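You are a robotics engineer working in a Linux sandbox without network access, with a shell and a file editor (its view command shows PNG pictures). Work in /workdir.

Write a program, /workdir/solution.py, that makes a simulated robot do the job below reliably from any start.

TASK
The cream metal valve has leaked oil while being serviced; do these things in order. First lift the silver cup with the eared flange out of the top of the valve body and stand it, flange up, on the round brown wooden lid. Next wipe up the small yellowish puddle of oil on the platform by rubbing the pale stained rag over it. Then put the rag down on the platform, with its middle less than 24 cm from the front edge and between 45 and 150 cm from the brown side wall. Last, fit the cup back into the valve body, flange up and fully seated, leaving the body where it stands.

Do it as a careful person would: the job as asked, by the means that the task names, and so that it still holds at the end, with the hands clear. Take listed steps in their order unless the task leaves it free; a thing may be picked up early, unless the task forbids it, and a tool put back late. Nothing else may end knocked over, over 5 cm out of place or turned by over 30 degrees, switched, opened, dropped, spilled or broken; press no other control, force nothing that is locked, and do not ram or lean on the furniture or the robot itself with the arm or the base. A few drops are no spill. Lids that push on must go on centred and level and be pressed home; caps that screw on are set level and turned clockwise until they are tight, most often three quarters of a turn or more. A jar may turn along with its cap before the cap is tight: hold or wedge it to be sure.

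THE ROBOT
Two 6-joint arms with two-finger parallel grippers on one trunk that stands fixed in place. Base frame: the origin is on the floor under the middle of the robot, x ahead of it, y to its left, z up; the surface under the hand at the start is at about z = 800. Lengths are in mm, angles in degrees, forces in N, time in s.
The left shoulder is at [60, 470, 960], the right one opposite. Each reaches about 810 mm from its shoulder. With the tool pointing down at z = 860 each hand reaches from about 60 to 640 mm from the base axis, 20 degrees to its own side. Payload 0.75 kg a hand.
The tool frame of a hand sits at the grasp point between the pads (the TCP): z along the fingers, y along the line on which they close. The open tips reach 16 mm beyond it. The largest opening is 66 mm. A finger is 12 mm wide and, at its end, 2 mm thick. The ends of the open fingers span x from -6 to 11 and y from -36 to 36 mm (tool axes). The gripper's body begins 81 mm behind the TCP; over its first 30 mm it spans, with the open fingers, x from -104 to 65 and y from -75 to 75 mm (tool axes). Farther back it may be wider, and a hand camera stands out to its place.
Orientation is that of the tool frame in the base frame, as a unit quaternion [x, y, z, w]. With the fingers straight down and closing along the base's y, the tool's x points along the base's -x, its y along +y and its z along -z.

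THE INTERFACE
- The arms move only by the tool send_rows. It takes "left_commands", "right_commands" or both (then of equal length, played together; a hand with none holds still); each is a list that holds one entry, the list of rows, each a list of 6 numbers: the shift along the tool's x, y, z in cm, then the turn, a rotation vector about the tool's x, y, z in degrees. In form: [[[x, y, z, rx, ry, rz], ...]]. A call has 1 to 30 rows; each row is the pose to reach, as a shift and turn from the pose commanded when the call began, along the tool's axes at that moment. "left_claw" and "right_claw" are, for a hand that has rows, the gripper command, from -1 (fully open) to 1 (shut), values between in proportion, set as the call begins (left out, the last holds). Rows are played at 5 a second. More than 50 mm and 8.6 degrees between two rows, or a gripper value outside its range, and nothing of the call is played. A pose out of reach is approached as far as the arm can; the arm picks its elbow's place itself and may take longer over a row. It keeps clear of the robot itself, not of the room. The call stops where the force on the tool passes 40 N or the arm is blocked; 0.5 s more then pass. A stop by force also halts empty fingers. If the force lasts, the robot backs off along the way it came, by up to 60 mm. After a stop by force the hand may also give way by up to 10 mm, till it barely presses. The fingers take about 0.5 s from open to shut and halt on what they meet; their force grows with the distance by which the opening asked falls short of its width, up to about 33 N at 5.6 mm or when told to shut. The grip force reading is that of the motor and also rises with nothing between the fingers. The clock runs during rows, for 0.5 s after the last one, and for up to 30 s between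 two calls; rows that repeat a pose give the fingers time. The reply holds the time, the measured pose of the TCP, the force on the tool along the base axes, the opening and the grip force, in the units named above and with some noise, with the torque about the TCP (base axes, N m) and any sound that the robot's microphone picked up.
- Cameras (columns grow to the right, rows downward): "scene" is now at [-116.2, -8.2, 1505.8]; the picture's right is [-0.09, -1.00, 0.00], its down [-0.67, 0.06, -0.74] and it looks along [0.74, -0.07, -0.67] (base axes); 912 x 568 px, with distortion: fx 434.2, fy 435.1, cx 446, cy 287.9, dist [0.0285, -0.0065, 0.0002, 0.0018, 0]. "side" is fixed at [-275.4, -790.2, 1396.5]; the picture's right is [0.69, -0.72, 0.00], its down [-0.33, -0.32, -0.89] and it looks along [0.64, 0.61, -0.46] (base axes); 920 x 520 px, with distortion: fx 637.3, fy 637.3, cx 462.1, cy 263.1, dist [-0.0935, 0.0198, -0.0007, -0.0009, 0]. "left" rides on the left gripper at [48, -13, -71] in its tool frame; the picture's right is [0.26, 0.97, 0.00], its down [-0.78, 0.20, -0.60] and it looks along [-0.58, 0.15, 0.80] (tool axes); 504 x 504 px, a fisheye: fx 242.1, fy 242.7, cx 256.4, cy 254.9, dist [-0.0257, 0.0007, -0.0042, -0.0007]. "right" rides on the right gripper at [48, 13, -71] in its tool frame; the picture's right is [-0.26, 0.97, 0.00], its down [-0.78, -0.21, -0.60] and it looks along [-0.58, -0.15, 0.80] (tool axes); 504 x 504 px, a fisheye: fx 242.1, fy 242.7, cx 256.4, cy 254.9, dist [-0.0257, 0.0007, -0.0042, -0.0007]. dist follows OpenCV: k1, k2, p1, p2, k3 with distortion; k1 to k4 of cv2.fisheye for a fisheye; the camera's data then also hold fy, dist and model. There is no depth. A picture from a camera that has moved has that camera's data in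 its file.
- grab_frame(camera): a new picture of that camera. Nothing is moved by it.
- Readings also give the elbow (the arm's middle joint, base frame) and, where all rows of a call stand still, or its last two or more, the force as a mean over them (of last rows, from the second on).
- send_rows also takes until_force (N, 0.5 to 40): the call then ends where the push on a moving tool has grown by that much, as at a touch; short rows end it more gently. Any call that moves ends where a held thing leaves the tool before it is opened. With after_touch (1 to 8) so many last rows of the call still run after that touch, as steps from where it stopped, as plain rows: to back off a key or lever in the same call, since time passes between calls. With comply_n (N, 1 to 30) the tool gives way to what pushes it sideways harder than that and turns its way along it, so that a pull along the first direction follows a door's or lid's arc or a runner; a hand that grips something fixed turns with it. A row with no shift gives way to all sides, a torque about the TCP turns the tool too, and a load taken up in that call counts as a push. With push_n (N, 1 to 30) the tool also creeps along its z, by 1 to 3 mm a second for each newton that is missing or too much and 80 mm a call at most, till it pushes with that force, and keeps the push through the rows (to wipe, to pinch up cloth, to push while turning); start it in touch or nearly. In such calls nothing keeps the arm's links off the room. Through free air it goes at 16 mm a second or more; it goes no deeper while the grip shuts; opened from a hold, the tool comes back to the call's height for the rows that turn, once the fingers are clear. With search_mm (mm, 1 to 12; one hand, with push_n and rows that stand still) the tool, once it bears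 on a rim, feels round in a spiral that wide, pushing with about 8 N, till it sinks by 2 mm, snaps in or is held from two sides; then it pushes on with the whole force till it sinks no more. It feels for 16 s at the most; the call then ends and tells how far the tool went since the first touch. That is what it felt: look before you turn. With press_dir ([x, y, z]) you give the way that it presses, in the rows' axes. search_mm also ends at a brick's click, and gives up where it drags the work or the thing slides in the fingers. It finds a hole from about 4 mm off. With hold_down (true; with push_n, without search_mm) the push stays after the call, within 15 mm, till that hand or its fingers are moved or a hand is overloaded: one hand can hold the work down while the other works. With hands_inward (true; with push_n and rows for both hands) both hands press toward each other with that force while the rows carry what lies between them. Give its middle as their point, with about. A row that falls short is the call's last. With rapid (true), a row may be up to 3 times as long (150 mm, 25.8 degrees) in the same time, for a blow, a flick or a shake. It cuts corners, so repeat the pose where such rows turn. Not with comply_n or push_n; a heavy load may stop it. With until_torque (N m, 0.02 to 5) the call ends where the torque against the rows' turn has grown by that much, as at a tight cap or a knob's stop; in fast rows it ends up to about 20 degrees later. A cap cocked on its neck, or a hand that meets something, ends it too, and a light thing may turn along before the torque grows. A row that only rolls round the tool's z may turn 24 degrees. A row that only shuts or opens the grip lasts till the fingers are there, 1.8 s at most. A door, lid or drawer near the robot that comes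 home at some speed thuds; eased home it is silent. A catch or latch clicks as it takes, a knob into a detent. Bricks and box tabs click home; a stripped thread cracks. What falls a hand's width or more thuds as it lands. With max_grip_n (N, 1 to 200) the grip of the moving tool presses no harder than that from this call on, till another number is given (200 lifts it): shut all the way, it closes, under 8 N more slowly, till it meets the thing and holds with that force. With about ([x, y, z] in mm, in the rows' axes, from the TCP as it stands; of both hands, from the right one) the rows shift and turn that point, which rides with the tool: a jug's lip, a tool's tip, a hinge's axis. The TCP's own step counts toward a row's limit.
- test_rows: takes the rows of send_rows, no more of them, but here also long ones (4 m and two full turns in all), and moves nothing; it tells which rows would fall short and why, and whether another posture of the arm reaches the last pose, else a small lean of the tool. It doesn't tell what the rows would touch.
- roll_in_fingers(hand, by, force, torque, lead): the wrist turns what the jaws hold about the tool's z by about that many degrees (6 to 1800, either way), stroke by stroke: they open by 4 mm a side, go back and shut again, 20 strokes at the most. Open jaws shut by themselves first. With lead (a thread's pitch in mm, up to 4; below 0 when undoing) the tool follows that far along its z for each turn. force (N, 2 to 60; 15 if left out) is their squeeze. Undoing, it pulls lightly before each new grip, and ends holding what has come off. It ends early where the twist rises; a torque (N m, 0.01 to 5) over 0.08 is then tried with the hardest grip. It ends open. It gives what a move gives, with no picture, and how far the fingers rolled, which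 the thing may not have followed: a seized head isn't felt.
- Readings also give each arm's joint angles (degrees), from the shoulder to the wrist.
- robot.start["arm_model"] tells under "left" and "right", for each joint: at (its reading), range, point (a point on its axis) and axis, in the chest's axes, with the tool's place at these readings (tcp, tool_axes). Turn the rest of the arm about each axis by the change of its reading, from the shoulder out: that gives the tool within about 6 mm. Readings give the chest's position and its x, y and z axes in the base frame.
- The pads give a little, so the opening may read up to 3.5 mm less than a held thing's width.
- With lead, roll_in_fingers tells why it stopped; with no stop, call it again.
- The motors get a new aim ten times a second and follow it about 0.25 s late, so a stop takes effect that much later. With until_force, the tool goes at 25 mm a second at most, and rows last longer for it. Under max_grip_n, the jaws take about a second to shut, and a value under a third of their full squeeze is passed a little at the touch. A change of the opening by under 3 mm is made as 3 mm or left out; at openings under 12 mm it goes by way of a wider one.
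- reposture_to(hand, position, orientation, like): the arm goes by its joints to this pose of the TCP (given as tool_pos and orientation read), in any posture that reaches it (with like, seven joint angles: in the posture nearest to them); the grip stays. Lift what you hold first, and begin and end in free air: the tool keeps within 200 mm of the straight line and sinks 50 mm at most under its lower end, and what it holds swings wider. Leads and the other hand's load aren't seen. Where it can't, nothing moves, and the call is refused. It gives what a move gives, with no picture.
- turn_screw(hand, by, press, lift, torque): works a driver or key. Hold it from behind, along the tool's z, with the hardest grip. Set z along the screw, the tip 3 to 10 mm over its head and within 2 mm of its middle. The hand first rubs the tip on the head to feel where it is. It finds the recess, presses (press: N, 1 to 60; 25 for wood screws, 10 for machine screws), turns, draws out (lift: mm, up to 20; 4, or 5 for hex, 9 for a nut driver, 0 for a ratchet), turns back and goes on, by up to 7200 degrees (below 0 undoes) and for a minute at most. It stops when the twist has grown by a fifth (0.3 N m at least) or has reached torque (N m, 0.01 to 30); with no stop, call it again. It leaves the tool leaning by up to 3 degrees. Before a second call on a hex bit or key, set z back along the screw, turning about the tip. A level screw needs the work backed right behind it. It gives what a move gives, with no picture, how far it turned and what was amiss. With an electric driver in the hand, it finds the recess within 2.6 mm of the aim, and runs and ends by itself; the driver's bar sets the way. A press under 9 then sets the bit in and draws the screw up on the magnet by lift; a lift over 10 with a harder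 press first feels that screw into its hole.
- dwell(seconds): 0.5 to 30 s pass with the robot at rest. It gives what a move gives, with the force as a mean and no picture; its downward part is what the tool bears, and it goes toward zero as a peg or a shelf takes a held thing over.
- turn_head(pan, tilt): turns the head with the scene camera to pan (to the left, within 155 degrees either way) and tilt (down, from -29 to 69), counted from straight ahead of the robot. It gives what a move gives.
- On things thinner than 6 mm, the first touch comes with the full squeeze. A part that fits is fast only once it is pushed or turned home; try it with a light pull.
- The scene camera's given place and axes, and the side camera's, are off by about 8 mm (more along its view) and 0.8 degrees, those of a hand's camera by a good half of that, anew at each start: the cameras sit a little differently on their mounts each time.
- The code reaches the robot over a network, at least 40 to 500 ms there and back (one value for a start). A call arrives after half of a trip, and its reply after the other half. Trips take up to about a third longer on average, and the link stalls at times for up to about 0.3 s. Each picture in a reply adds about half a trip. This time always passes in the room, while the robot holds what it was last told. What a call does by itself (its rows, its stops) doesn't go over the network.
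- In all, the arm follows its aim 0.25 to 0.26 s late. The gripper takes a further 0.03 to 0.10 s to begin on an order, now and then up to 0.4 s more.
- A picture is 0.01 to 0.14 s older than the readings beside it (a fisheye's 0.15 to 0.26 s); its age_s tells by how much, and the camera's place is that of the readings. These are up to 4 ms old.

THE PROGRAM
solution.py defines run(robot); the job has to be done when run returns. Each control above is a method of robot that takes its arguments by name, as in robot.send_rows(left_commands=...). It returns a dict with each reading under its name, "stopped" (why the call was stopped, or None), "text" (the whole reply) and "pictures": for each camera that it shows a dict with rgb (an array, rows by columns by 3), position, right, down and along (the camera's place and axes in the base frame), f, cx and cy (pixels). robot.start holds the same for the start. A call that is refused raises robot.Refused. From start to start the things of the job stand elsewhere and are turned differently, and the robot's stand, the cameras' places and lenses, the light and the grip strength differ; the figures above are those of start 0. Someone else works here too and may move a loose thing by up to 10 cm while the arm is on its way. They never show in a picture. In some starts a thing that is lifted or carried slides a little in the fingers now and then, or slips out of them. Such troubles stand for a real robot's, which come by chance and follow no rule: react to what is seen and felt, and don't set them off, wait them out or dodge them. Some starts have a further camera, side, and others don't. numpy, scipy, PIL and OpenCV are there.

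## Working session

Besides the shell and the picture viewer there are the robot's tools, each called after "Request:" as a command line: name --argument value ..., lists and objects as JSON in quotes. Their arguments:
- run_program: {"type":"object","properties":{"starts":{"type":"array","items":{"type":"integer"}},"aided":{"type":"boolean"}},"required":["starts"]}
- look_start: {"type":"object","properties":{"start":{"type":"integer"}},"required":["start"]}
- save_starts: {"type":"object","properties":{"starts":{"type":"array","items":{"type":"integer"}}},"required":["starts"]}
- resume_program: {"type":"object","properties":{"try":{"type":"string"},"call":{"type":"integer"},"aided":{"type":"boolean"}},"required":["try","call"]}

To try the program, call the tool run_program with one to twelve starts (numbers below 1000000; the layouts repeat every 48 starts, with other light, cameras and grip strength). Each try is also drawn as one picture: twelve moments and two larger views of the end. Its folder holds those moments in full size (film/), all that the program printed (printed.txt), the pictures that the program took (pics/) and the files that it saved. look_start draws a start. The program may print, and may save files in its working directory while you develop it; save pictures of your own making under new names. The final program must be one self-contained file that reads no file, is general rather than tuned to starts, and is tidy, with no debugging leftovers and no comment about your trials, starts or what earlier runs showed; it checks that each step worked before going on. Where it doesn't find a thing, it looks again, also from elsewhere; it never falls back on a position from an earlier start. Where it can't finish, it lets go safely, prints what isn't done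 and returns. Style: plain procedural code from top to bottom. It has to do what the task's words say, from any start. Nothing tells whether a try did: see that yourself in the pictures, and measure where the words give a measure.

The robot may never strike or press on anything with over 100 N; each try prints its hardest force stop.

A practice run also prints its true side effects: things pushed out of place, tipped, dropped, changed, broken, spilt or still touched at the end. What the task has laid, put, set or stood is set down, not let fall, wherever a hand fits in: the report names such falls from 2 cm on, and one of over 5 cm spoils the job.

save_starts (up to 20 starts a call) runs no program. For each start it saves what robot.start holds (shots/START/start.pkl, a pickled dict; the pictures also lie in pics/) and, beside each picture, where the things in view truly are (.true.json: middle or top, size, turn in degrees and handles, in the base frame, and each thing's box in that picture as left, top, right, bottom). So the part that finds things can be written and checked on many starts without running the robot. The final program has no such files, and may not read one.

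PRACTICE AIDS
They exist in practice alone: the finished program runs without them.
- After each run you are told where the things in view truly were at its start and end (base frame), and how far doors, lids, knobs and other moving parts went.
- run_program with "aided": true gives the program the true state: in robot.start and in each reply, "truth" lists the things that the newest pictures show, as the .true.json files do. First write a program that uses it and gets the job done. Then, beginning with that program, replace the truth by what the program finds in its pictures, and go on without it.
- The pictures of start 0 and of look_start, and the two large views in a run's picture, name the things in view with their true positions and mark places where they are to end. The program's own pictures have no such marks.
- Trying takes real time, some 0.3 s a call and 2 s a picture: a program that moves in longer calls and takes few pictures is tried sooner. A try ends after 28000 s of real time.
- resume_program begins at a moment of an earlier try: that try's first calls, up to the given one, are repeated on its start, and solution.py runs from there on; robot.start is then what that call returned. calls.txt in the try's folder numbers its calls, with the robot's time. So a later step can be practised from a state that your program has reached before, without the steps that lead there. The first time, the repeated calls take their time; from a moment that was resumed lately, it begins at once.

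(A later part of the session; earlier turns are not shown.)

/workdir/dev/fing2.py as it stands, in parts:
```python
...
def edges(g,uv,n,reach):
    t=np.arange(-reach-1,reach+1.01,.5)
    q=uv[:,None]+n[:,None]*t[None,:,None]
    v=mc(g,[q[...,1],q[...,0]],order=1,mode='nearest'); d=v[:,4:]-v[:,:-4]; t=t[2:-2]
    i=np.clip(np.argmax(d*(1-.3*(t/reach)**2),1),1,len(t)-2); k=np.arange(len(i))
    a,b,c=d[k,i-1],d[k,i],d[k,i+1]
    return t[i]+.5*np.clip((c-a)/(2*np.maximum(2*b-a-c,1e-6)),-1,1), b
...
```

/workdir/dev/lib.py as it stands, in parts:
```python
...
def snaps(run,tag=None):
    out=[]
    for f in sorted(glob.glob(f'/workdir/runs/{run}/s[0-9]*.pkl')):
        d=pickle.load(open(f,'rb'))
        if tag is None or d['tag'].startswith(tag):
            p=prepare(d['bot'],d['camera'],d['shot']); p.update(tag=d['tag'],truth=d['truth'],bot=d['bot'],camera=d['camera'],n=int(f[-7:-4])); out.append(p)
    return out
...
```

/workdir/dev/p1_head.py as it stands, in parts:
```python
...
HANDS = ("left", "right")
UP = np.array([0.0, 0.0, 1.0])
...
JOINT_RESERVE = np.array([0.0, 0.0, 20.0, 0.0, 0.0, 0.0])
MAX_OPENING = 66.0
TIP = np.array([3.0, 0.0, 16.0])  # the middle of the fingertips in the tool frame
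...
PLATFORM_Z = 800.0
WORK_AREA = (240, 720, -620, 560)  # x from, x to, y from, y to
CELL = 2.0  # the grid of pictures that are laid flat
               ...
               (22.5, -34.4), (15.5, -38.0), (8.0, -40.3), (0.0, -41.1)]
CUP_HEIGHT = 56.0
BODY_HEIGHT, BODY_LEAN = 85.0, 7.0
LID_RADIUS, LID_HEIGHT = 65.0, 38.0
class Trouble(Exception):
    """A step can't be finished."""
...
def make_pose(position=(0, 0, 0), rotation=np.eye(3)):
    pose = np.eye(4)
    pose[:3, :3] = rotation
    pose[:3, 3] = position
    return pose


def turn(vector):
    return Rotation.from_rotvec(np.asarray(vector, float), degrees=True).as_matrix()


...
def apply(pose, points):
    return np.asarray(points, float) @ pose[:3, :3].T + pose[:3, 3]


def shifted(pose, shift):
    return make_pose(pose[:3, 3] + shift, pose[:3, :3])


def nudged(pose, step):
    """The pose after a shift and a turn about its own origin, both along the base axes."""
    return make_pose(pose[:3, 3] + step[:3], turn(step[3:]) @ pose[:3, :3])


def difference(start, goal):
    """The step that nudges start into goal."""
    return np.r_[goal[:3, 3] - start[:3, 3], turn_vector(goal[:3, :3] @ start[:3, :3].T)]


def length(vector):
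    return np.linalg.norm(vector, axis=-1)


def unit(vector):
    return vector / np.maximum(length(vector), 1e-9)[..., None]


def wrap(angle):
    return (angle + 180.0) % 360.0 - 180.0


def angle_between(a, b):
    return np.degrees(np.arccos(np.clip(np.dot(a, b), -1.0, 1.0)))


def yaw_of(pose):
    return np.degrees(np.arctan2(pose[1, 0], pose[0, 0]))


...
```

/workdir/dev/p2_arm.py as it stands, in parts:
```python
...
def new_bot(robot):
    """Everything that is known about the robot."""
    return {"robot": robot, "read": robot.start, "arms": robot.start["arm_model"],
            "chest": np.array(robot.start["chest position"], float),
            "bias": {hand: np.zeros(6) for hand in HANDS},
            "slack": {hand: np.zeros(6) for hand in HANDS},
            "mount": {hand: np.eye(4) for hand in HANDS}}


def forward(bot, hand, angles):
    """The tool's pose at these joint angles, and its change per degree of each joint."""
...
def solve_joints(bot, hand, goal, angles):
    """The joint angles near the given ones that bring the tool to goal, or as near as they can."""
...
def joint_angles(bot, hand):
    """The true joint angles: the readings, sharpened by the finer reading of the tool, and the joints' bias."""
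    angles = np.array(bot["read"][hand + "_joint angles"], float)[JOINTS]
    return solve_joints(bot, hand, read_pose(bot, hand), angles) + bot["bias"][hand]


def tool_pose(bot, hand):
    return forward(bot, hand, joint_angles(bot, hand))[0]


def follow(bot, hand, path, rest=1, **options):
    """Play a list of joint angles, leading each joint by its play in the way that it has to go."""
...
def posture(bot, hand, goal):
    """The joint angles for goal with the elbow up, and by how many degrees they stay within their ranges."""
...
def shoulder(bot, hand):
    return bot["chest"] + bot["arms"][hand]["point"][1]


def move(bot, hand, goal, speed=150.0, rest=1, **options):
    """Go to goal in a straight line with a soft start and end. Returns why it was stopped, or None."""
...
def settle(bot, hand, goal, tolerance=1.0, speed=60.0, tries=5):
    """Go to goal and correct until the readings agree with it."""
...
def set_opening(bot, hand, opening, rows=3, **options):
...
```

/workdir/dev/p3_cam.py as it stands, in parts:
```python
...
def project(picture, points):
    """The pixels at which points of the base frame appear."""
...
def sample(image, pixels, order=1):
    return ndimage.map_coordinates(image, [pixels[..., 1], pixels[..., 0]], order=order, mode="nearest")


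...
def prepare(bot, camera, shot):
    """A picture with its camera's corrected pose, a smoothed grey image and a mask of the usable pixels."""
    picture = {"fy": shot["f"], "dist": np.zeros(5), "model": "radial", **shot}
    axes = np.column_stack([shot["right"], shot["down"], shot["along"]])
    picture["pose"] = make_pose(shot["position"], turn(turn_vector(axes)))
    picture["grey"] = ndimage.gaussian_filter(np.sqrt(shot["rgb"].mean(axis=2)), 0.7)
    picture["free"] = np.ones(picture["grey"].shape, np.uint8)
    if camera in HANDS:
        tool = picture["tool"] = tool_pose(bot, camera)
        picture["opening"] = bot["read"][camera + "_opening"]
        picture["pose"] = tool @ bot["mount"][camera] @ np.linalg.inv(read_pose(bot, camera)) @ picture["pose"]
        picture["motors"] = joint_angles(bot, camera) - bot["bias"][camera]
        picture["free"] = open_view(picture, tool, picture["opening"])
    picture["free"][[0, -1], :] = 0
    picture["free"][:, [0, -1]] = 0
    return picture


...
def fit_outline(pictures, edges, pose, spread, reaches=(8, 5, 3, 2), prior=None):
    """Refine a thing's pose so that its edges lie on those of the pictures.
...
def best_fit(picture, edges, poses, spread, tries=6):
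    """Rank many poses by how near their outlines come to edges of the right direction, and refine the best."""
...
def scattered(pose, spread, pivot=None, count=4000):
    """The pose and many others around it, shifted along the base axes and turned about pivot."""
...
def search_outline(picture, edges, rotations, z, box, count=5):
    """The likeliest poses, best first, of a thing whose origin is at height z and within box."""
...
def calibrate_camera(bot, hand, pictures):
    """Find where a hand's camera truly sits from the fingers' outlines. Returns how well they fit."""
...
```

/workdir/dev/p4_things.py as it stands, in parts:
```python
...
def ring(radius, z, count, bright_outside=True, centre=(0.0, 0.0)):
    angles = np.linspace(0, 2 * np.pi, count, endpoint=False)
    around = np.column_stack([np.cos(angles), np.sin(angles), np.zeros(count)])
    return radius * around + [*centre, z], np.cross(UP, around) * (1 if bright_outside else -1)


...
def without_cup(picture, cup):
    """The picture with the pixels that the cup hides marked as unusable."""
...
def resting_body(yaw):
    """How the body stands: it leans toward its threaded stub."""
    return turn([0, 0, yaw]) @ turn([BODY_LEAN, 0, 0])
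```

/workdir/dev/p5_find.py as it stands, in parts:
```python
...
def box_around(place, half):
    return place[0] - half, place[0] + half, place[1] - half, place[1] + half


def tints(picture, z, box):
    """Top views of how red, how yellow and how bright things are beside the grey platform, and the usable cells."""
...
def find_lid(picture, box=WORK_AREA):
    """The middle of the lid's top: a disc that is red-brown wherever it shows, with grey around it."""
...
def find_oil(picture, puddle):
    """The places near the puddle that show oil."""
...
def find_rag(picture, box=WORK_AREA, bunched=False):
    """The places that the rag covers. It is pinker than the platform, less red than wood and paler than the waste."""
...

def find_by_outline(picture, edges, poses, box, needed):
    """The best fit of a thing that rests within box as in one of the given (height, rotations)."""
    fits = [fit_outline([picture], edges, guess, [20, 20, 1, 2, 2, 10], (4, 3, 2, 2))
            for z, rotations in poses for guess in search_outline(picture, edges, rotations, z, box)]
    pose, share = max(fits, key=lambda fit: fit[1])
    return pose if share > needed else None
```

View /workdir/dev/m.png

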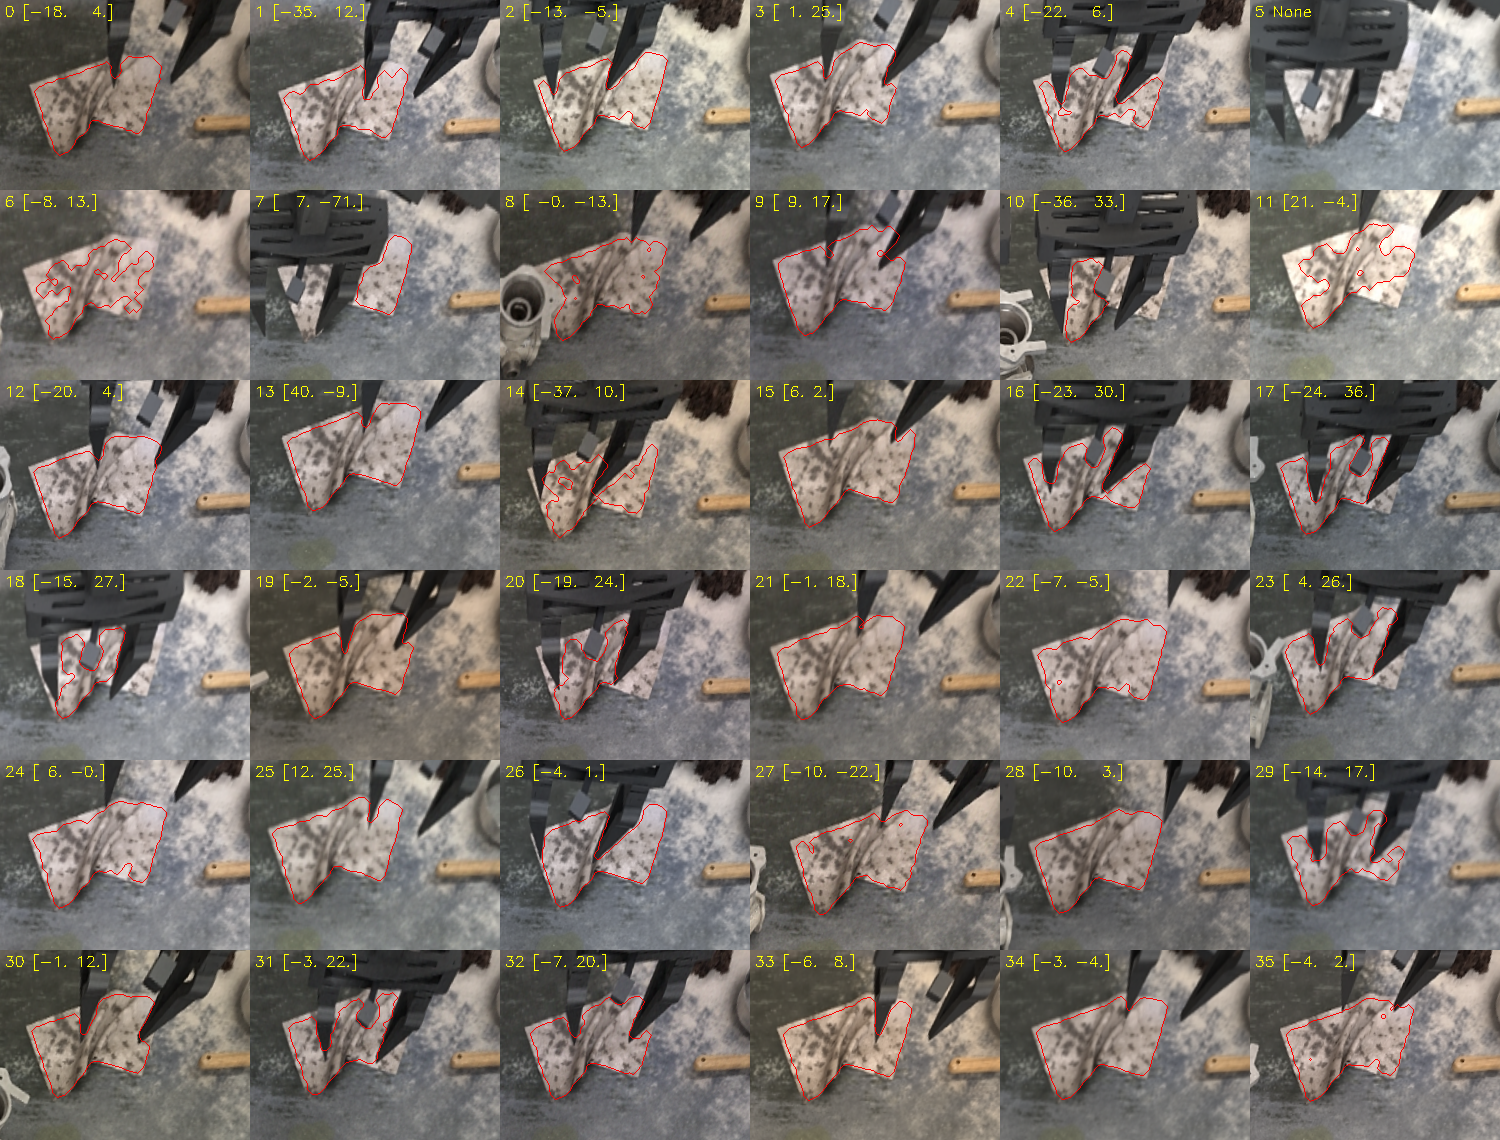

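```bash
cd /workdir/dev; python3 - <<'E'
s=open('p5_find.py').read()
s=s[:s.index('def find_by_outline')]+'''def find_side_wall(picture):
    """The y of the brown wall's foot, where the grey of the platform turns brown."""
    box = (280, 520, 500, 1300)
    redness, _, brightness, free = tints(picture, PLATFORM_Z, box)
    brown = np.where(free & (brightness > 0.55), np.sign(redness - 0.045), 0.0).mean(axis=0)
    grey_so_far = np.cumsum(-brown)
    foot = np.argmax(grey_so_far)
    return box[2] + CELL * foot if min(grey_so_far[foot], grey_so_far[foot] - grey_so_far[-1]) > 20 else None


def find_by_outline(picture, edges, rests, box, needed):
    """The best fit of a thing that lies within box in one of the given ways, each a height and rotations."""
    fits = [fit_outline([picture], edges, guess, [20, 20, 1, 2, 2, 10], (4, 3, 2, 2))
            for z, rotations in rests for guess in search_outline(picture, edges, rotations, z, box)]
    pose, share = max(fits, key=lambda fit: fit[1])
    log('  outline', edges.__name__, '%.2f' % share, pose[:3, 3], '%.0f' % yaw_of(pose))
    return pose if share > needed else None


def find_seated_cup(picture):
    cups = [make_pose([0, 0, PLATFORM_Z + BODY_HEIGHT], resting_body(yaw)) @ cup_in_body() for yaw in range(0, 360, 6)]
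    return find_by_outline(picture, cup_edges, [(cups[0][2, 3], [cup[:3, :3] for cup in cups])], WORK_AREA, 0.5)


def find_cup(picture):
    """The cup wherever it is: in the body, on the lid or on the platform, upright or keeled over."""
    upright = [turn([0, 0, yaw]) for yaw in range(0, 360, 6)]
    seated = [rotation @ resting_body(0) @ cup_in_body()[:3, :3] for rotation in upright]
    keeled = [rotation @ turn(turn([0, 0, way]) @ [37, 0, 0]) for rotation in upright[::2] for way in range(0, 360, 30)]
    rests = [(BODY_HEIGHT + cup_in_body()[2, 3], seated), (LID_HEIGHT + CUP_HEIGHT, upright), (CUP_HEIGHT, upright + keeled)]
    return find_by_outline(picture, cup_edges, [(PLATFORM_Z + z, rotations) for z, rotations in rests], WORK_AREA, 0.5)


def find_body(picture, body):
    """The empty body within a hand's width or so of where it stood."""
    rotations = [resting_body(yaw_of(body) + yaw) for yaw in range(-48, 49, 8)]
    return find_by_outline(picture, body_edges, [(body[2, 3], rotations)], box_around(body[:2, 3], 150), 0.55)


def sight_cup(picture, cup, span=0.0):
    """The cup's exact pose in a hand's picture, close to where it is expected or else within span of that."""
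    loose = [20, 20, 20, 20, 20, 20]
    pose, share = best_fit(picture, cup_edges, scattered(cup, [12, 12, 8, 7, 7, 10]), loose)
    rotations = [turn([0, 0, yaw]) @ cup[:3, :3] for yaw in range(-30, 31, 6)]
    for rise in (0, -15, 15):
        if share < 0.7 and span:
            guess = search_outline(picture, cup_edges, rotations, cup[2, 3] + rise, box_around(cup[:2, 3], span))[0]
            pose, share = max((pose, share), best_fit(picture, cup_edges, scattered(guess, [8, 8, 8, 7, 7, 6]), loose),
                              key=lambda fit: fit[1])
    log('  sight', '%.2f' % share, pose[:3, 3], difference(cup, pose))
    return pose if share > 0.58 else None


def sight_body(picture, body):
    """The empty body's exact pose in a hand's picture, if it stands close to where it is expected."""
    pose, share = best_fit(picture, body_edges, scattered(body, [20, 20, 0, 0, 0, 12]), [15, 15, 0.5, 0.5, 0.5, 6])
    socket = sample(picture["free"], project(picture, apply(pose, ring(23.0, 0.0, 36)[0])), order=0).mean()
    log('  body', '%.2f seen %.2f' % (share, socket), pose[:3, 3], difference(body, pose))
    return make_pose(pose[:3, 3], resting_body(yaw_of(pose))) if share > 0.55 and socket > 0.3 else None


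'''
open('p5_find.py','w').write(s)
open('p4_things.py','a').write('''def cup_in_body():
    return make_pose([0.0, 0.0, CUP_HEIGHT - SEAT_DEPTH], turn([0, 0, -12.0]))


def grip_on_cup(bearing, depth, lean, flipped):
    """The tool's pose in the cup's frame for a pinch of its wall, one finger in the bore and one under the flange."""
    rotation = turn([-32.0, 0, 0]) @ turn([0, lean, 0]) @ turn([0, 0, 180 * flipped]) @ turn([0, 180, 0])
    tips = np.array([-0.1 * lean, 32.8, -depth])
    return make_pose(rotation=turn([0, 0, bearing - 90.0])) @ make_pose(tips - rotation @ TIP, rotation)


''')
s=open('p1_head.py').read()
s=s.replace("CUP_HEIGHT = 56.0","CUP_HEIGHT, SEAT_DEPTH = 56.0, 8.5\nCUP_GRIPS = [(-90, 13.5), (-104, 13.5), (-76, 13.5), (90, 18.5), (52, 13.0), (129, 13.0)]  # bearing, depth of the tips")
s=s.replace("MAX_OPENING = 66.0","MAX_OPENING, CUP_OPENING = 66.0, 28.0\nTRAVEL_Z = 1010.0\nPARKING = {\"left\": (300.0, 440.0, 1090.0), \"right\": (300.0, -480.0, 1100.0)}")
open('p1_head.py','w').write(s)
E
cat > p6_look.py <<'E'
# ---------------------------------------------------------------- getting about and looking around

def leaning(bot, hand, position, roll=0.0, lean=0.0):
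    """The tool pointing down and outward from its shoulder by lean; without roll the camera is on the near side."""
    way = np.asarray(position) - shoulder(bot, hand)
    outward = turn([0, 0, np.degrees(np.arctan2(way[1], way[0]))])
    return make_pose(position, outward @ turn([0, -lean, 0]) @ turn([0, 0, roll]) @ turn([0, 180, 0]))


def over(bot, hand, pose, z):
    """The pose lifted to at least z, and drawn toward the shoulder as far as the arm needs for that."""
    pose = shifted(pose, UP * max(0.0, z - pose[2, 3]))
    inward = unit((shoulder(bot, hand) - pose[:3, 3]) * [1, 1, 0])
    for distance in range(0, 200, 10):
        if posture(bot, hand, shifted(pose, distance * inward))[1] > 0:
            return shifted(pose, distance * inward)
    return pose


def travel(bot, hand, goal):
    """Go up, across and down to goal. Returns why it was stopped, or None."""
    for pose in (over(bot, hand, tool_pose(bot, hand), TRAVEL_Z), over(bot, hand, goal, TRAVEL_Z), goal):
        if length(difference(tool_pose(bot, hand), pose)) > 8.0:
            stopped = move(bot, hand, pose, rest=0)
            if stopped:
                log('  STOPPED', stopped)
                return stopped
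    return None


def park(bot, hand):
    travel(bot, hand, leaning(bot, hand, PARKING[hand]))


def view_from_above(bot, hand, place, distance=90.0, roll=0.0, least_lean=0.0):
    """Hold a hand's camera over a place, clear of everything on the platform, and take a picture."""
    for lean in np.arange(least_lean, 41.0, 5.0):
        pose = leaning(bot, hand, place, roll, lean) @ make_pose([-25.0, 0.0, -distance])
        pose[2, 3] = max(pose[2, 3], TRAVEL_Z)
        if posture(bot, hand, pose)[1] > 4:
            break
    else:
        pose = over(bot, hand, leaning(bot, hand, place, roll, 25.0) @ make_pose([-25.0, 0.0, -distance]), TRAVEL_Z)
    travel(bot, hand, pose)
    return look(bot, hand)


def search(bot, name, finder, pan=0.0):
    """Look for a thing with the head, then with the head turned, then with the hands' cameras."""
    for hand in HANDS:
        park(bot, hand)
    for aside, tilt in ((0, 52), (20, 44), (-20, 60)):
        bot["read"] = bot["robot"].turn_head(pan=pan + aside, tilt=tilt)
        found = finder(look(bot, "scene"))
        if found is not None:
            return found
    for hand, x, y in (("left", 400, 50), ("left", 400, 300), ("left", 400, 600), ("right", 400, -150), ("right", 520, -280)):
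        found = finder(view_from_above(bot, hand, np.array([x, y, PLATFORM_Z]), 260.0))
        park(bot, hand)
        if found is not None:
            return found
    raise Trouble(name + " is nowhere to be seen")


def calibrate_cameras(bot):
    for hand in HANDS:
        for place in (PARKING[hand], np.add(PARKING[hand], [80, 0, -60]) * [1, 0.6, 1]):
            travel(bot, hand, leaning(bot, hand, place))
            pictures = []
            for opening in (25.0, MAX_OPENING):
                set_opening(bot, hand, opening)
                pictures.append(look(bot, hand))
            share = calibrate_camera(bot, hand, pictures)
            log('camera', hand, '%.2f' % share, difference(np.eye(4), bot['mount'][hand]))
            if share > 0.7:
                break
        park(bot, hand)


def solve_biases(bot, sightings, cup):
    """Set the joints' biases so that all sightings of the seated cup agree. Returns it and the largest miss."""
    def misses(values):
        pose, bias = nudged(cup, values[12:]), dict(zip(HANDS, values[:12].reshape(2, 6)))
        seen = [difference(pose, forward(bot, hand, motors + bias[hand])[0] @ local) / [0.6, 0.6, 0.8, 0.5, 0.5, 0.4]
                for hand, motors, local in sightings]
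        return np.r_[np.ravel(seen), values / ([1.5, 1, 1, 3.5, 2.5, 3.5] * 2 + [15, 15, 0.5, 0.4, 0.4, 2])]
    result = optimize.least_squares(misses, np.zeros(18), loss="soft_l1", f_scale=2.0)
    bot["bias"] = dict(zip(HANDS, result.x[:12].reshape(2, 6)))
    return nudged(cup, result.x[12:]), np.abs(result.fun[:-18]).max()


def calibrate_arms(bot):
    """Look at the seated cup from several sides with both hands to learn where they truly are. Returns the cup."""
    for _ in range(4):
        bot["bias"], bot["drift"] = {hand: np.zeros(6) for hand in HANDS}, np.zeros(3)
        seen = search(bot, "the cup in the valve body", find_seated_cup)
        body = seen @ np.linalg.inv(cup_in_body())
        cup = seen = make_pose([*body[:2, 3], PLATFORM_Z + BODY_HEIGHT], resting_body(yaw_of(body))) @ cup_in_body()
        sightings, miss = [], 0.0
        for hand in reversed(HANDS):
            for roll, lean in ((0, 0), (-70, 10), (70, 20), (140, 25)):
                picture = view_from_above(bot, hand, cup[:3, 3], roll=roll, least_lean=lean)
                pose = sight_cup(picture, cup, span=70.0)
                if pose is not None:
                    sightings.append((hand, picture["motors"], np.linalg.inv(picture["tool"]) @ pose))
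                    cup, miss = solve_biases(bot, sightings, seen)
            if hand == "right":
                park(bot, hand)
        log('bias', len(sightings), 'miss %.1f' % miss, bot['bias'], cup[:3, 3], 'drift', difference(seen, cup))
        if miss < 6.0 and all(sum(sighting[0] == hand for sighting in sightings) >= 2 for hand in HANDS):
            bot["drift"] = (cup[:3, 3] - seen[:3, 3]) * [1, 1, 0]
            return cup
    raise Trouble("the hands' views of the cup don't agree")


E
cat > p7_cup.py <<'E'
# ---------------------------------------------------------------- the cup

def reach_margin(bot, tool, axis):
    """By how many degrees the left arm stays within its ranges at this pose and on the way out of it."""
    return min(posture(bot, "left", shifted(tool, height * axis))[1] for height in (0.0, 50.0))


def clearance(tool, things):
    """How far the half-open gripper stays from the platform, the valve body and the lid."""
    corners = [(x, y, z) for xs, half, z in (((-2, 9), 17, 16), ((-18, 18), 36, -30), ((30, 70), 35, -60), ((-104, 0, 65), 75, -81))
               for x in xs for y in (-half, 0, half)]
    points = apply(tool, corners)
    gaps = [points[:, 2] - PLATFORM_Z]
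    for top, radius in ((things["body"][:3, 3] + 5 * UP, 62.0), (things["lid"], LID_RADIUS)):
        gaps.append(np.maximum(length(points[:, :2] - top[:2]) - radius, points[:, 2] - top[2]))
    return np.min(gaps)


def choose_grip(bot, things, cup):
    """The most comfortable pinch that reaches the cup, and if possible the valve body's seat as well."""
    seat = things["body"] @ cup_in_body()
    choices = []
    for rank, (bearing, depth) in enumerate(CUP_GRIPS):
        for flipped in (False, True):
            for lean in (0, 10, -10, 20, 30):
                grip = grip_on_cup(bearing, depth, -lean if flipped else lean, flipped)
                margin, gap = reach_margin(bot, cup @ grip, cup[:3, 2]), clearance(cup @ grip, things)
                if margin > 2 and gap > 5:
                    seat_margin = np.clip(reach_margin(bot, seat @ grip, seat[:3, 2]), -10, 20)
                    roll = abs(posture(bot, "left", cup @ grip)[0][3])
                    choices.append((min(margin, 20) + seat_margin + min(gap, 20) - 0.3 * abs(lean) - 0.1 * roll - 0.5 * rank, grip))
    if not choices:
        raise Trouble("the cup is out of reach")
    return max(choices, key=lambda choice: choice[0])[1]


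def reachable_spin(bot, goal, held):
    """The held cup's goal, turned about its own axis no further than the arm needs."""
    for needed in (12, 2):
        for spin in sorted(range(-180, 180, 10), key=abs):
            spun = goal @ make_pose(rotation=turn([0, 0, spin]))
            if reach_margin(bot, spun @ np.linalg.inv(held), goal[:3, 2]) > needed:
                return spun
    raise Trouble("the cup's place is out of reach")


def look_at_held_cup(bot, held):
    """The cup's pose in the tool frame, or None if it is gone, and the picture of what shows around it."""
    picture = look(bot, "left")
    if picture["opening"] < 3.0:
        log('  CUP GONE')
        return None, picture
    tool = picture["tool"]
    for spread in ([2, 2, 2, 5, 5, 5], [5, 5, 5, 15, 15, 15], [10, 10, 10, 35, 35, 25]):
        cup, share = best_fit(picture, cup_edges, scattered(tool @ held, spread, tool[:3, 3]), [20] * 6)
        if share > 0.62:
            break
    log('  held', '%.2f' % share, picture['opening'], cup[:3, 3], difference(tool @ held, cup))
    if share > 0.5:
        held = np.linalg.inv(tool) @ cup
    return held, without_cup(picture, tool @ held)


def press(bot, hand, direction, force, rows=6):
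    """Let the hand creep along a direction of the base frame until it bears on something."""
    way = [float(value) for value in tool_pose(bot, hand)[:3, :3].T @ direction]
    bot["read"] = bot["robot"].send_rows(**{hand + "_commands": [[[0.0] * 6] * rows]}, push_n=force, press_dir=way)


def pick_cup(bot, things, cup):
    """Pinch the cup and lift it along its axis. Returns its pose in the tool frame, or None if that failed."""
    grip = choose_grip(bot, things, cup)
    log('pick', decode(grip, int((grip[:3, 1] @ grip[:3, 3]) < 0)), posture(bot, 'left', cup @ grip))
    set_opening(bot, "left", CUP_OPENING)
    if travel(bot, "left", shifted(cup @ grip, 50 * cup[:3, 2])):
        return None
    for height, allowed in ((50.0, 25.0), (26.0, 6.0), (0.0, 5.0)):
        settle(bot, "left", shifted(cup @ grip, height * cup[:3, 2]), tolerance=1.0 + 0.04 * height, speed=40)
        expected, cup = cup, sight_cup(look(bot, "left"), cup)
        if cup is None or length(cup[:3, 3] - expected[:3, 3]) > allowed:
            move(bot, "left", shifted(expected @ grip, 50 * expected[:3, 2]), 60)
            return None
    settle(bot, "left", cup @ grip, tolerance=0.8, speed=40)
    if set_opening(bot, "left", 0.0) < 3.0:
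        set_opening(bot, "left", CUP_OPENING)
        return None
    move(bot, "left", shifted(tool_pose(bot, "left"), 25 * cup[:3, 2]), 25)
    return look_at_held_cup(bot, np.linalg.inv(grip))[0]


def lower_cup(bot, goal, held, gap):
    """Bring the held cup from gap above goal down along its axis until it bears. Returns its pose in the tool frame."""
    axis = goal[:3, 2]
    for _ in range(4):
        settle(bot, "left", shifted(goal, gap * axis) @ np.linalg.inv(held), tolerance=0.8, speed=40)
        before, held = held, look_at_held_cup(bot, held)[0]
        if held is None:
            return None
        if length(apply(held, -CUP_HEIGHT * UP) - apply(before, -CUP_HEIGHT * UP)) < 1.0:
            break
    move(bot, "left", goal @ np.linalg.inv(held), 12)
    log('  lowered', state(bot, 'left'), difference(goal, tool_pose(bot, 'left') @ held))
    press(bot, "left", -axis, 3.0)
    log('  pressed', state(bot, 'left'), difference(goal, tool_pose(bot, 'left') @ held))
    return look_at_held_cup(bot, held)[0]


def release_cup(bot, held):
    """Let go, back off along the cup's axis and look. Returns the cup's pose, or None, and the picture."""
    cup = tool_pose(bot, "left") @ held
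    set_opening(bot, "left", CUP_OPENING)
    move(bot, "left", shifted(cup @ np.linalg.inv(held), 45 * cup[:3, 2]), 40)
    picture = look(bot, "left")
    return sight_cup(picture, cup), picture


def locate_cup(bot):
    """Find the cup anew, first from afar and then from close by."""
    travel(bot, "left", over(bot, "left", tool_pose(bot, "left"), TRAVEL_Z))
    set_opening(bot, "left", MAX_OPENING)
    for roll in (0, 90, -90):
        cup = search(bot, "the cup", find_cup)
        cup = sight_cup(view_from_above(bot, "left", cup[:3, 3], roll=roll), cup, span=120.0)
        if cup is not None:
            return cup
    raise Trouble("the cup can't be made out from close by")


def locate_lid(bot, held=None):
    """Find the lid from afar, and with an empty hand from close by as well."""
    lid = search(bot, "the wooden lid", find_lid)
    close = find_lid(view_from_above(bot, "left", lid, 170.0), box_around(lid, 130)) if held is None else None
    log('lid', lid, close)
    return lid if close is None else close


def locate_body(bot, body):
    """Find the empty valve body's exact pose with the empty left hand."""
    for roll in (0, 90, -90, 140):
        pose = sight_body(view_from_above(bot, "left", body[:3, 3], 125.0, roll), body)
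        if pose is not None:
            return pose
        body = search(bot, "the valve body", lambda picture: find_body(picture, body))
    raise Trouble("the valve body can't be made out from close by")


def stands_on_lid(cup, lid):
    return (lid is not None and length(cup[:2, 3] - lid[:2]) < 25.0 and abs(cup[2, 3] - lid[2] - CUP_HEIGHT) < 10.0
            and angle_between(cup[:3, 2], UP) < 8.0)


def carry_to_lid(bot, things, held):
    """Take the held cup over the lid, make sure that the lid is there, and lower the cup onto it."""
    for _ in range(5):
        lid = things["lid"]
        tool = tool_pose(bot, "left")
        swing = yaw_of(leaning(bot, "left", lid)) - yaw_of(leaning(bot, "left", tool[:3, 3]))
        goal = reachable_spin(bot, make_pose(lid + CUP_HEIGHT * UP, turn([0, 0, yaw_of(tool @ held) + swing])), held)
        travel(bot, "left", shifted(goal, 70 * UP) @ np.linalg.inv(held))
        held, picture = look_at_held_cup(bot, held)
        if held is None:
            return None
        seen = find_lid(picture, box_around(lid, 130))
        log('  lid seen', lid, seen)
        if seen is not None and length(seen - lid) < 10.0:
            return lower_cup(bot, goal, held, 12.0)
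        things["lid"] = locate_lid(bot, held) if seen is None else seen
    raise Trouble("the lid can't be made out under the cup")


def stand_cup_on_lid(bot, things, cup):
    """Returns the cup's pose on the lid."""
    for _ in range(6):
        held = pick_cup(bot, things, cup)
        held = None if held is None else carry_to_lid(bot, things, held)
        cup, picture = (None, None) if held is None else release_cup(bot, held)
        if cup is None:
            cup = locate_cup(bot)
            picture = look(bot, "left")
        lid = find_lid(without_cup(picture, cup), box_around(things["lid"], 130))
        log('  on lid?', cup[:3, 3], lid)
        if stands_on_lid(cup, things["lid"] if lid is None else lid):
            return cup
    raise Trouble("the cup doesn't stay on the lid")


def seat_error(cup, body):
    """How far the cup's spigot is beside the socket's axis and above its seat, and how far the cup is cocked."""
    spigot = apply(np.linalg.inv(body) @ cup, -CUP_HEIGHT * UP)
    return length(spigot[:2]), spigot[2] + SEAT_DEPTH, angle_between(cup[:3, 2], body[:3, 2])


def carry_to_body(bot, things, held):
    """Take the held cup over the body and lower it into the socket, or back onto the lid if the body has gone."""
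    for aside in ((0, 0), (0, 0), (2, 0), (-2, 0), (0, 2), (0, -2)):
        body = things["body"]
        goal = reachable_spin(bot, body @ cup_in_body(), held)
        hover = over(bot, "left", shifted(goal, 70 * body[:3, 2]) @ np.linalg.inv(held), 0.0)
        travel(bot, "left", hover)
        held, picture = look_at_held_cup(bot, held)
        if held is None:
            return None
        body = sight_body(picture, body)
        if body is None:
            break
        things["body"] = body
        held = lower_cup(bot, reachable_spin(bot, body @ make_pose([*aside, 0]) @ cup_in_body(), held), held, 15.0)
        if held is None:
            return None
        beside, above, _ = seat_error(tool_pose(bot, "left") @ held, body)
        log('  seat held', np.array(seat_error(tool_pose(bot, "left") @ held, body)))
        if beside < 8.0 and above < 4.0:
            return held
        move(bot, "left", shifted(tool_pose(bot, "left"), 25 * body[:3, 2]), 25)
    return carry_to_lid(bot, things, held)


def seat_cup(bot, things, cup):
    for _ in range(6):
        set_opening(bot, "left", MAX_OPENING)
        if seat_error(cup, things["body"])[0] > 40.0:
            things["body"] = locate_body(bot, things["body"])
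        held = pick_cup(bot, things, cup)
        held = None if held is None else carry_to_body(bot, things, held)
        cup = None if held is None else release_cup(bot, held)[0]
        if cup is None:
            cup = locate_cup(bot)
        beside, above, cocked = seat_error(cup, things["body"])
        log('seated?', np.array([beside, above, cocked]))
        if beside < 15.0 and abs(above) < 2.5 and cocked < 3.5:
            return
    raise Trouble("the cup doesn't go home in the body")


E
cat > p8_rag.py <<'E'
# ---------------------------------------------------------------- the rag

def on_platform(bot, place, yaw, least_lean=0.0):
    """The right tool with its fingertips level on the platform, leaning along yaw as far as the arm needs."""
    for lean in np.arange(least_lean, 41.0, 5.0):
        rotation = turn([0, 0, yaw]) @ turn([0, 180 - lean, 0])
        pose = make_pose([*place[:2], PLATFORM_Z] - rotation @ TIP, rotation)
        if min(posture(bot, "right", shifted(pose, height * UP))[1] for height in (0, 60)) > 8:
            return pose
    return None


def holds_rag(bot):
    return 1.0 < bot["read"]["right_opening"] < 40.0


def pick_rag(bot, near=None):
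    """Pinch up the rag's middle. near is where it was let go, once it has been handled."""
    def finder(picture):
        return find_rag(picture) if near is None else find_rag(picture, box_around(near, 220), bunched=True)

    for attempt in range(5):
        set_opening(bot, "right", MAX_OPENING)
        places = search(bot, "the rag", finder)
        middle = places[np.argmin(length(places - places.mean(axis=0)))]
        outward = yaw_of(leaning(bot, "right", [*middle, 0.0])) - 180.0
        poses = [on_platform(bot, middle, outward + yaw) for yaw in (-40 + 20 * attempt, -20, 0)]
        pose = next((pose for pose in poses if pose is not None), None)
        if pose is None:
            raise Trouble("the rag is out of reach")
        travel(bot, "right", shifted(pose, 70 * UP))
        seen = find_rag(look(bot, "right"), box_around(middle, 220), bunched=True)
        log('rag', middle, len(places) * 4, None if seen is None else (seen.mean(axis=0), len(seen) * 4))
        if seen is None or length(seen.mean(axis=0) - middle) > 50.0:
            continue
        settle(bot, "right", shifted(pose, 6 * UP), tolerance=3.0, tries=2)
        press(bot, "right", -UP, 2.0)
        log('  pinch', state(bot, 'right'), apply(tool_pose(bot, 'right'), TIP))
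        set_opening(bot, "right", 0.0)
        move(bot, "right", shifted(pose, 60 * UP), 80)
        log('  lifted', state(bot, 'right'))
        if holds_rag(bot):
            return
        near = middle
    raise Trouble("the rag can't be pinched up")


def strokes(oil, body, along):
    """A zigzag over the oil with strokes along one axis, each there and back, that keeps off the valve body."""
    low, high = oil.min(axis=0) - 8.0, oil.max(axis=0) + 8.0
    ends = [low[along] - 14.0, high[along] + 14.0, low[along] - 14.0]
    lanes = np.linspace(low[1 - along], high[1 - along], int((high - low)[1 - along] / 13.0) + 2)
    corners = np.array([(lane, end) if along else (end, lane) for lane in lanes for end in ends])
    places = np.vstack([np.linspace(start, end, int(length(end - start) / 16.0) + 2)[1:]
                        for start, end in zip(corners, corners[1:])])
    away = places - body[:2, 3]
    return body[:2, 3] + unit(away) * np.maximum(length(away), 85.0)[:, None]


def rub(bot, things, oil, along):
    """Rub the held rag over the oil with a steady push, the wrist leaning away from the valve body."""
    places = strokes(oil, things["body"], along)
    toward = things["body"][:2, 3] - oil.mean(axis=0)
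    pose = on_platform(bot, places[0], np.clip(np.degrees(np.arctan2(toward[1], toward[0])), 30, 120), 15.0)
    if pose is None:
        raise Trouble("the oil is out of reach")
    move(bot, "right", make_pose([*pose[:2, 3], max(tool_pose(bot, "right")[2, 3], pose[2, 3] + 25)], pose[:3, :3]))
    move(bot, "right", shifted(pose, 8 * UP), 80)
    press(bot, "right", -UP, 7.0)
    for index in range(0, len(places), 27):
        if not holds_rag(bot):
            return
        tool = tool_pose(bot, "right")
        path = [joint_angles(bot, "right")]
        for place in places[index:index + 27]:
            path.append(solve_joints(bot, "right", shifted(pose, [*(place - places[0]), tool[2, 3] - pose[2, 3]]), path[-1]))
        follow(bot, "right", path[1:], rest=0, push_n=7.0, press_dir=[float(value) for value in -tool[2, :3]])
        log('  rub', state(bot, 'right'), apply(tool_pose(bot, 'right'), TIP))


def lay_rag(bot, place):
    """Bring the held rag down onto the platform."""
    pose = on_platform(bot, place, yaw_of(tool_pose(bot, "right")) - 180.0)
    move(bot, "right", shifted(tool_pose(bot, "right"), 30 * UP), 80)
    move(bot, "right", shifted(pose, 35 * UP))
    move(bot, "right", shifted(pose, 8 * UP), 60)


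def drop_rag(bot):
    set_opening(bot, "right", MAX_OPENING)
    move(bot, "right", shifted(tool_pose(bot, "right"), 70 * UP), 60)


def survey_oil(bot, puddle):
    return find_oil(view_from_above(bot, "right", puddle, 200.0), puddle)


def wipe_up_oil(bot, things):
    puddle = search(bot, "the puddle of oil", find_puddle)
    oil = survey_oil(bot, puddle)
    log('puddle', puddle, len(oil) * 4, oil.mean(axis=0))
    place = None
    for _ in range(5):
        pick_rag(bot, place)
        move(bot, "right", over(bot, "right", tool_pose(bot, "right"), PLATFORM_Z + 150))
        for along in (1, 0):
            if holds_rag(bot):
                rub(bot, things, oil, along)
        place = tool_pose(bot, "right")[:2, 3]
        if holds_rag(bot):
            place = np.array([things["edge"] + 135.0, np.clip(puddle[1] - 190.0, things["wall"] - 1380.0, things["wall"] - 570.0)])
            lay_rag(bot, place)
        drop_rag(bot)
        oil = survey_oil(bot, puddle)
        log('oil left', len(oil) * 4)
        if len(oil) == 0:
            return place
    raise Trouble("some oil is left")


# ---------------------------------------------------------------- the job

def run(robot):
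    bot = new_bot(robot)
    calibrate_cameras(bot)
    cup = calibrate_arms(bot)
    things = {"body": cup @ np.linalg.inv(cup_in_body()), "lid": locate_lid(bot)}
    cup = stand_cup_on_lid(bot, things, cup)
    things["wall"] = search(bot, "the brown side wall", find_side_wall, pan=30.0)
    things["edge"] = search(bot, "the platform's front edge", find_front_edge)
    log('wall', things['wall'], things['edge'])
    wipe_up_oil(bot, things)
    park(bot, "right")
    look(bot, "scene")
    seat_cup(bot, things, cup)
    park(bot, "left")
E
python3 - <<'E'
s=open('p2_arm.py').read()
s=s.replace('''"chest": np.array(robot.start["chest position"], float),''','''"chest": np.array(robot.start["chest position"], float), "drift": np.zeros(3),''')
open('p2_arm.py','w').write(s)
s=open('p3_cam.py').read()
s=s.replace('''picture["opening"])
    picture["free"][[0''','''picture["opening"])
    else:
        picture["pose"] = shifted(picture["pose"], bot["drift"])
    picture["free"][[0''')
open('p3_cam.py','w').write(s)
E
cp dbg.py dbg_old.py; cat > dbg.py <<'E'

import pickle
np.set_printoptions(suppress=True, linewidth=200, precision=1)
SNAPS = []
def look(bot, camera, tag=''):
    if camera in HANDS:
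        bot["read"] = bot["robot"].dwell(seconds=0.5)
    r = bot["robot"].grab_frame(camera=camera)
    shot = r["pictures"][camera]
    import sys
    tag = tag or '/'.join(sys._getframe(k).f_code.co_name for k in (1, 2))
    bot['truth'] = {t['name']: t for t in r.get('truth', [])}
    d = dict(camera=camera, shot=shot, tag=tag, truth=bot['truth'], bot={k: ({a: b for a, b in v.items() if a != 'pictures'} if k == 'read' else v) for k, v in bot.items() if k in ('read', 'arms', 'chest', 'slack', 'mount', 'bias', 'drift')})
    pickle.dump(d, open('s%03d.pkl' % len(SNAPS), 'wb')); SNAPS.append(bot['read']['time'])
    return prepare(bot, camera, shot)
def truth(r, name):
    for t in r['truth']:
        if t['name'] == name: return t
def state(bot, hand):
    r = bot['read']
    return 'F%s op%.1f/%.0f %s' % (np.array(r.get(hand + '_mean force', r[hand + '_contact_force'])), r[hand + '_opening'], r[hand + '_finger_force'], r['stopped'] or '')
def log(*a):
    with open('log.txt', 'a') as f: print('%3d t%3.0f' % (len(SNAPS) - 1, SNAPS[-1] if SNAPS else 0), *a, file=f)
def decode(G, flip):
    R = G[:3, :3] @ (turn([0, 0, 180 * flip]) @ turn([0, 180, 0])).T
    a, tilt, lean = Rotation.from_matrix(R).as_euler('ZXY', degrees=True)
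    x, r, z = turn([0, 0, -a]) @ apply(G, TIP)
    return np.array([wrap(a + 90), flip, lean, tilt, -z, r, x])
E
sed -i "s/            p=prepare(d\['bot'\]/            d['bot'].setdefault('drift',np.zeros(3)); p=prepare(d['bot']/" lib.py; echo "def log(*a): print(*a)" >> lib.py
./mk /dev/null; python3 -c "import ast;ast.parse(open('../solution.py').read())"
```

```text
(no output)
```

Request:
run_program --starts '[0]' --aided true

```text
start 0: the program ran to its end; ended at 403 s after 206 calls; force stops 0; side effects: none; picture: runs/014_start0/film.png
truly, at the start (base frame, mm): flanged cup middle [284.0, 60.0, 905.0], turned -114.0 degrees; wooden lid middle [361.0, 291.0, 819.0], turned 85.0 degrees; wiping rag middle [579.0, -228.0, 806.0], its own corners [[458.0, -143.0, 801.0], [508.0, -322.0, 801.0], [663.0, -364.0, 801.0], [610.0, -90.0, 801.0]], 78% lying open; platform front strip top [340.0, -100.0, 800.0], turned -90.0 degrees; valve body seat top [291.0, 58.0, 877.0], turned -102.0 degrees; valve body middle [284.0, 61.0, 841.0], turned -102.0 degrees
truly, at the end (base frame, mm): flanged cup middle [285.0, 61.0, 905.0], turned -113.0 degrees; wooden lid middle [361.0, 291.0, 819.0], turned 85.0 degrees; wiping rag middle [355.0, -299.0, 810.0], its own corners [[401.0, -269.0, 801.0], [380.0, -265.0, 808.0], [360.0, -185.0, 800.0], [323.0, -260.0, 803.0]], 31% lying open; platform front strip top [340.0, -100.0, 800.0], turned -90.0 degrees; valve body seat top [291.0, 59.0, 877.0], turned -103.0 degrees; degreaser spray trigger middle [527.0, -716.0, 1025.0], turned to -0.0 degrees (shut 0.0, open 20.0); wire brush middle [515.0, -550.0, 820.0], turned -86.0 degrees; flake of brake lining middle [548.0, 396.0, 801.0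], turned -82.0 degrees; pale cotton waste middle [616.0, 474.0, 825.0]; degreaser spray middle [540.0, -750.0, 935.0], turned -70.0 degrees; nut middle [614.0, -565.0, 818.0], turned -50.0 degrees
truly, parts that move: degreaser spray trigger turns from 0 (shut) to 20 (open) degrees: -0 at the start, -0 to -0 on the way, -0 at the end
```

```bash
cd /workdir; cut -c1-220 runs/014*/log.txt
```

```text
  1 t 11 camera left 0.89 [ 4.6  1.8 -4.7  0.   0.2  0.1]
  3 t 22 camera right 0.90 [-3.3  2.6 -7.9  0.  -0.5  0.1]
  4 t 24   outline cup_edges 0.85 [277.8  57.9 930.9] -115
  5 t 30   sight 0.89 [278.8  75.1 936.3] [ 2.1 17.1  4.2  3.1 -1.4 -1.3]
  6 t 36   sight 0.86 [272.3  60.7 932.3] [-0.8  0.2  0.1  0.8  1.   0.3]
  7 t 46   sight 0.89 [274.7  60.7 932.6] [ 0.8  1.   0.5  0.2 -0.9 -0.1]
  8 t 52   sight 0.91 [271.5  61.3 932.6] [ 0.1  0.8  0.4  0.3 -0.   0.1]
  9 t 69   sight 0.89 [281.9  59.9 934.4] [10.6  0.   2.3 -0.6  0.9  1.9]
 10 t 76   sight 0.84 [277.5  57.9 932.4] [ 0.4  0.4  0.3  0.  -0.4 -0.1]
 11 t 86   sight 0.89 [276.5  57.3 931.9] [-0.3 -0.3 -0.2  0.  -0.6 -0.1]
 12 t 92   sight 0.87 [277.1  57.3 932.1] [ 0.5 -0.1 -0.  -0.   0.  -0.2]
 12 t 92 bias 8 miss 1.6 {'left': array([ 1.1,  0.2,  0.2, -0.7, -0.1, -1.2]), 'right': array([-0.4, -0.3,  0.7, -0.3,  3. ,  0.5])} [276.9  57.5 932.1] drift [ 0.2 -0.6 -0.1  0.2 -0.1 -2. ]
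 14 t109 lid [350. 280. 838.] None
 14 t109 pick [129.    1.    0.  -32.   13.   32.8  -0. ] (array([ 47.8,  32.4,  70. ,  23.5,  88.7, 146.3]), 28.69510183925115)
 15 t123   sight 0.87 [277.4  58.3 930.3] [ 0.4  0.8 -1.8 -0.5  0.4  0.4]
 16 t126   sight 0.89 [277.1  58.4 930.5] [-0.2  0.1  0.2  0.3 -0.3 -0.3]
 17 t134   sight 0.86 [276.7  58.4 930.2] [-0.4 -0.  -0.3 -0.  -0.1 -0.1]
 18 t144   held 0.89 9.2 [273.8  62.5 948. ] [ 0.4  1.3 -2.2 -1.2 -2.2  0.2]
 19 t151   held 0.78 9.2 [350.7 281.1 962.6] [ 0.2 -0.1 -0.7  0.6 -0.4 -0.4]
 19 t151   lid seen [350. 280. 838.] [360. 290. 838.]
 20 t156   held 0.77 9.2 [359.2 290.  963.8] [-0.4 -0.3 -0.  -0.   0.   0.1]
 20 t156   lid seen [360. 290. 838.] [360. 290. 838.]
 21 t163   held 0.81 9.2 [360.2 291.  906.8] [ 0.4  0.7  0.5  0.1 -0.1 -0.8]
 22 t168   held 0.80 9.2 [359.3 289.4 906.6] [ 0.3 -0.5 -0.4 -0.  -0.   0.2]
 22 t168   lowered F[ 3.1 -1.2  4.6] op9.2/33  [ 1.9 -0.9 -0.4 -0.1 -0.2  0.1]
 22 t168   pressed F[ 2.8 -0.2  6.3] op9.2/32  [ 2.2 -0.5 -3.7 -0.3 -0.3  0.3]
 23 t173   held 0.79 9.2 [361.7 289.6 890.9] [-0.4  0.2  0.5 -0.3  0.1  0.4]
 24 t179   sight 0.85 [361.7 288.7 890.3] [ 0.  -1.  -0.6  0.3  1.  -0.1]
 24 t179   on lid? [361.7 288.7 890.3] [362. 294. 838.]
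 26 t192 wall 858.0 204.0
 28 t198 puddle [ 368. -146.  800.] 4396 [ 371.9 -156.3]
 30 t210 rag [ 558. -226.] 29788 (array([ 572. , -229.8]), 13132)
 30 t210   pinch F[-10.6  -5.6   5.5] op66.0/0  [ 558.  -225.6  800.3]
 30 t210   lifted F[-0.2 -0.1 -9.3] op3.4/4 
 30 t210   rub F[ -8.  -13.3  10.3] op3.4/3  [ 346.1 -106.3  803.3]
 30 t210   rub F[ 9.1 12.6 15.5] op3.4/3  [ 358.2 -176.2  802.5]
 30 t210   rub F[ -8.  -12.9  14.5] op3.4/4  [ 377.4 -166.   802.4]
 30 t210   rub F[ 9.5 14.5 10.1] op3.4/4  [ 384.6 -131.4  802.6]
 30 t210   rub F[-12.8 -12.7  18.8] op3.4/3  [ 413.5 -210.1  802.3]
 30 t210   rub F[10.8 12.3 14.6] op3.4/4  [ 410.7 -205.6  802.3]
 30 t210   rub F[16.6  6.  13.1] op3.6/4  [ 360.  -195.6  802.4]
 30 t210   rub F[16.   7.2  7.7] op2.9/33  [ 387.6 -174.6  802.9]
 30 t210   rub F[-14.8  -8.   11.1] op2.7/33  [ 394.  -146.8  802.9]
 30 t210   rub F[-15.7  -8.   15.9] op2.7/33  [ 364.1 -124.7  802.3]
 30 t210   rub F[ -5.7 -18.3  24.5] op2.7/34  [ 338.2 -108.9  802.2]
 30 t210   rub F[14.9  9.1 11.9] op2.9/33  [317.  -99.4 802.7]
 31 t326 oil left 0
 33 t336   body 0.87 seen 1.00 [283.2  57.3 884.8] [ 0.6  1.1 -0.2 -0.   0.  -0.2]
 33 t336 pick [-104.     1.     0.   -32.    13.5   32.8    0. ] (array([ 39. , -12.6, 145.5, -29.3,  19.6, -45.2]), 32.53649383171978)
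 34 t347   sight 0.87 [361.2 286.9 892.4] [-0.6 -1.8  2.1  1.3 -1.  -0.5]
 35 t350   sight 0.85 [361.1 286.5 892.3] [-0.1 -0.3 -0.  -0.  -0.  -0.1]
 36 t356   sight 0.82 [360.6 285.4 892.7] [-0.5 -1.1  0.3  0.  -0.1 -0.3]
 37 t364   held 0.76 8.7 [357.9 286.2 915. ] [-0.7  1.  -2.5  1.4  3.4  0.7]
 38 t372   held 0.71 8.7 [ 269.2   58.9 1002.9] [ 0.3  0.1 -0.4  0.2  0.4  0.3]
 38 t372   body 0.88 seen 0.50 [282.9  56.2 884.7] [-0.3 -1.1 -0.1  0.1 -0.2 -0.3]
 39 t382   held 0.69 8.7 [277.2  58.8 946.9] [-0.1 -0.3 -0.   0.3  0.2 -0.3]
 39 t382   lowered F[-1.2 -2.1  7.6] op8.8/33  [ 0.1 -2.   5.1 -0.5 -0.5  0. ]
 39 t382   pressed F[ 0.1 -0.9  6.2] op8.7/33  [-0.7 -1.1  2.  -0.1 -0.3 -0.2]
 40 t387   held 0.70 8.7 [276.   56.7 933.9] [-0.1  0.2  0.5  0.6 -1.2  1.3]
 40 t387   seat held [0.5 2.1 1.5]
 41 t393   sight 0.86 [276.2  57.4 933. ] [ 0.2  0.7 -0.9 -0.   0.3  0.3]
 41 t393 seated? [0.3 1.2 1.2]
```

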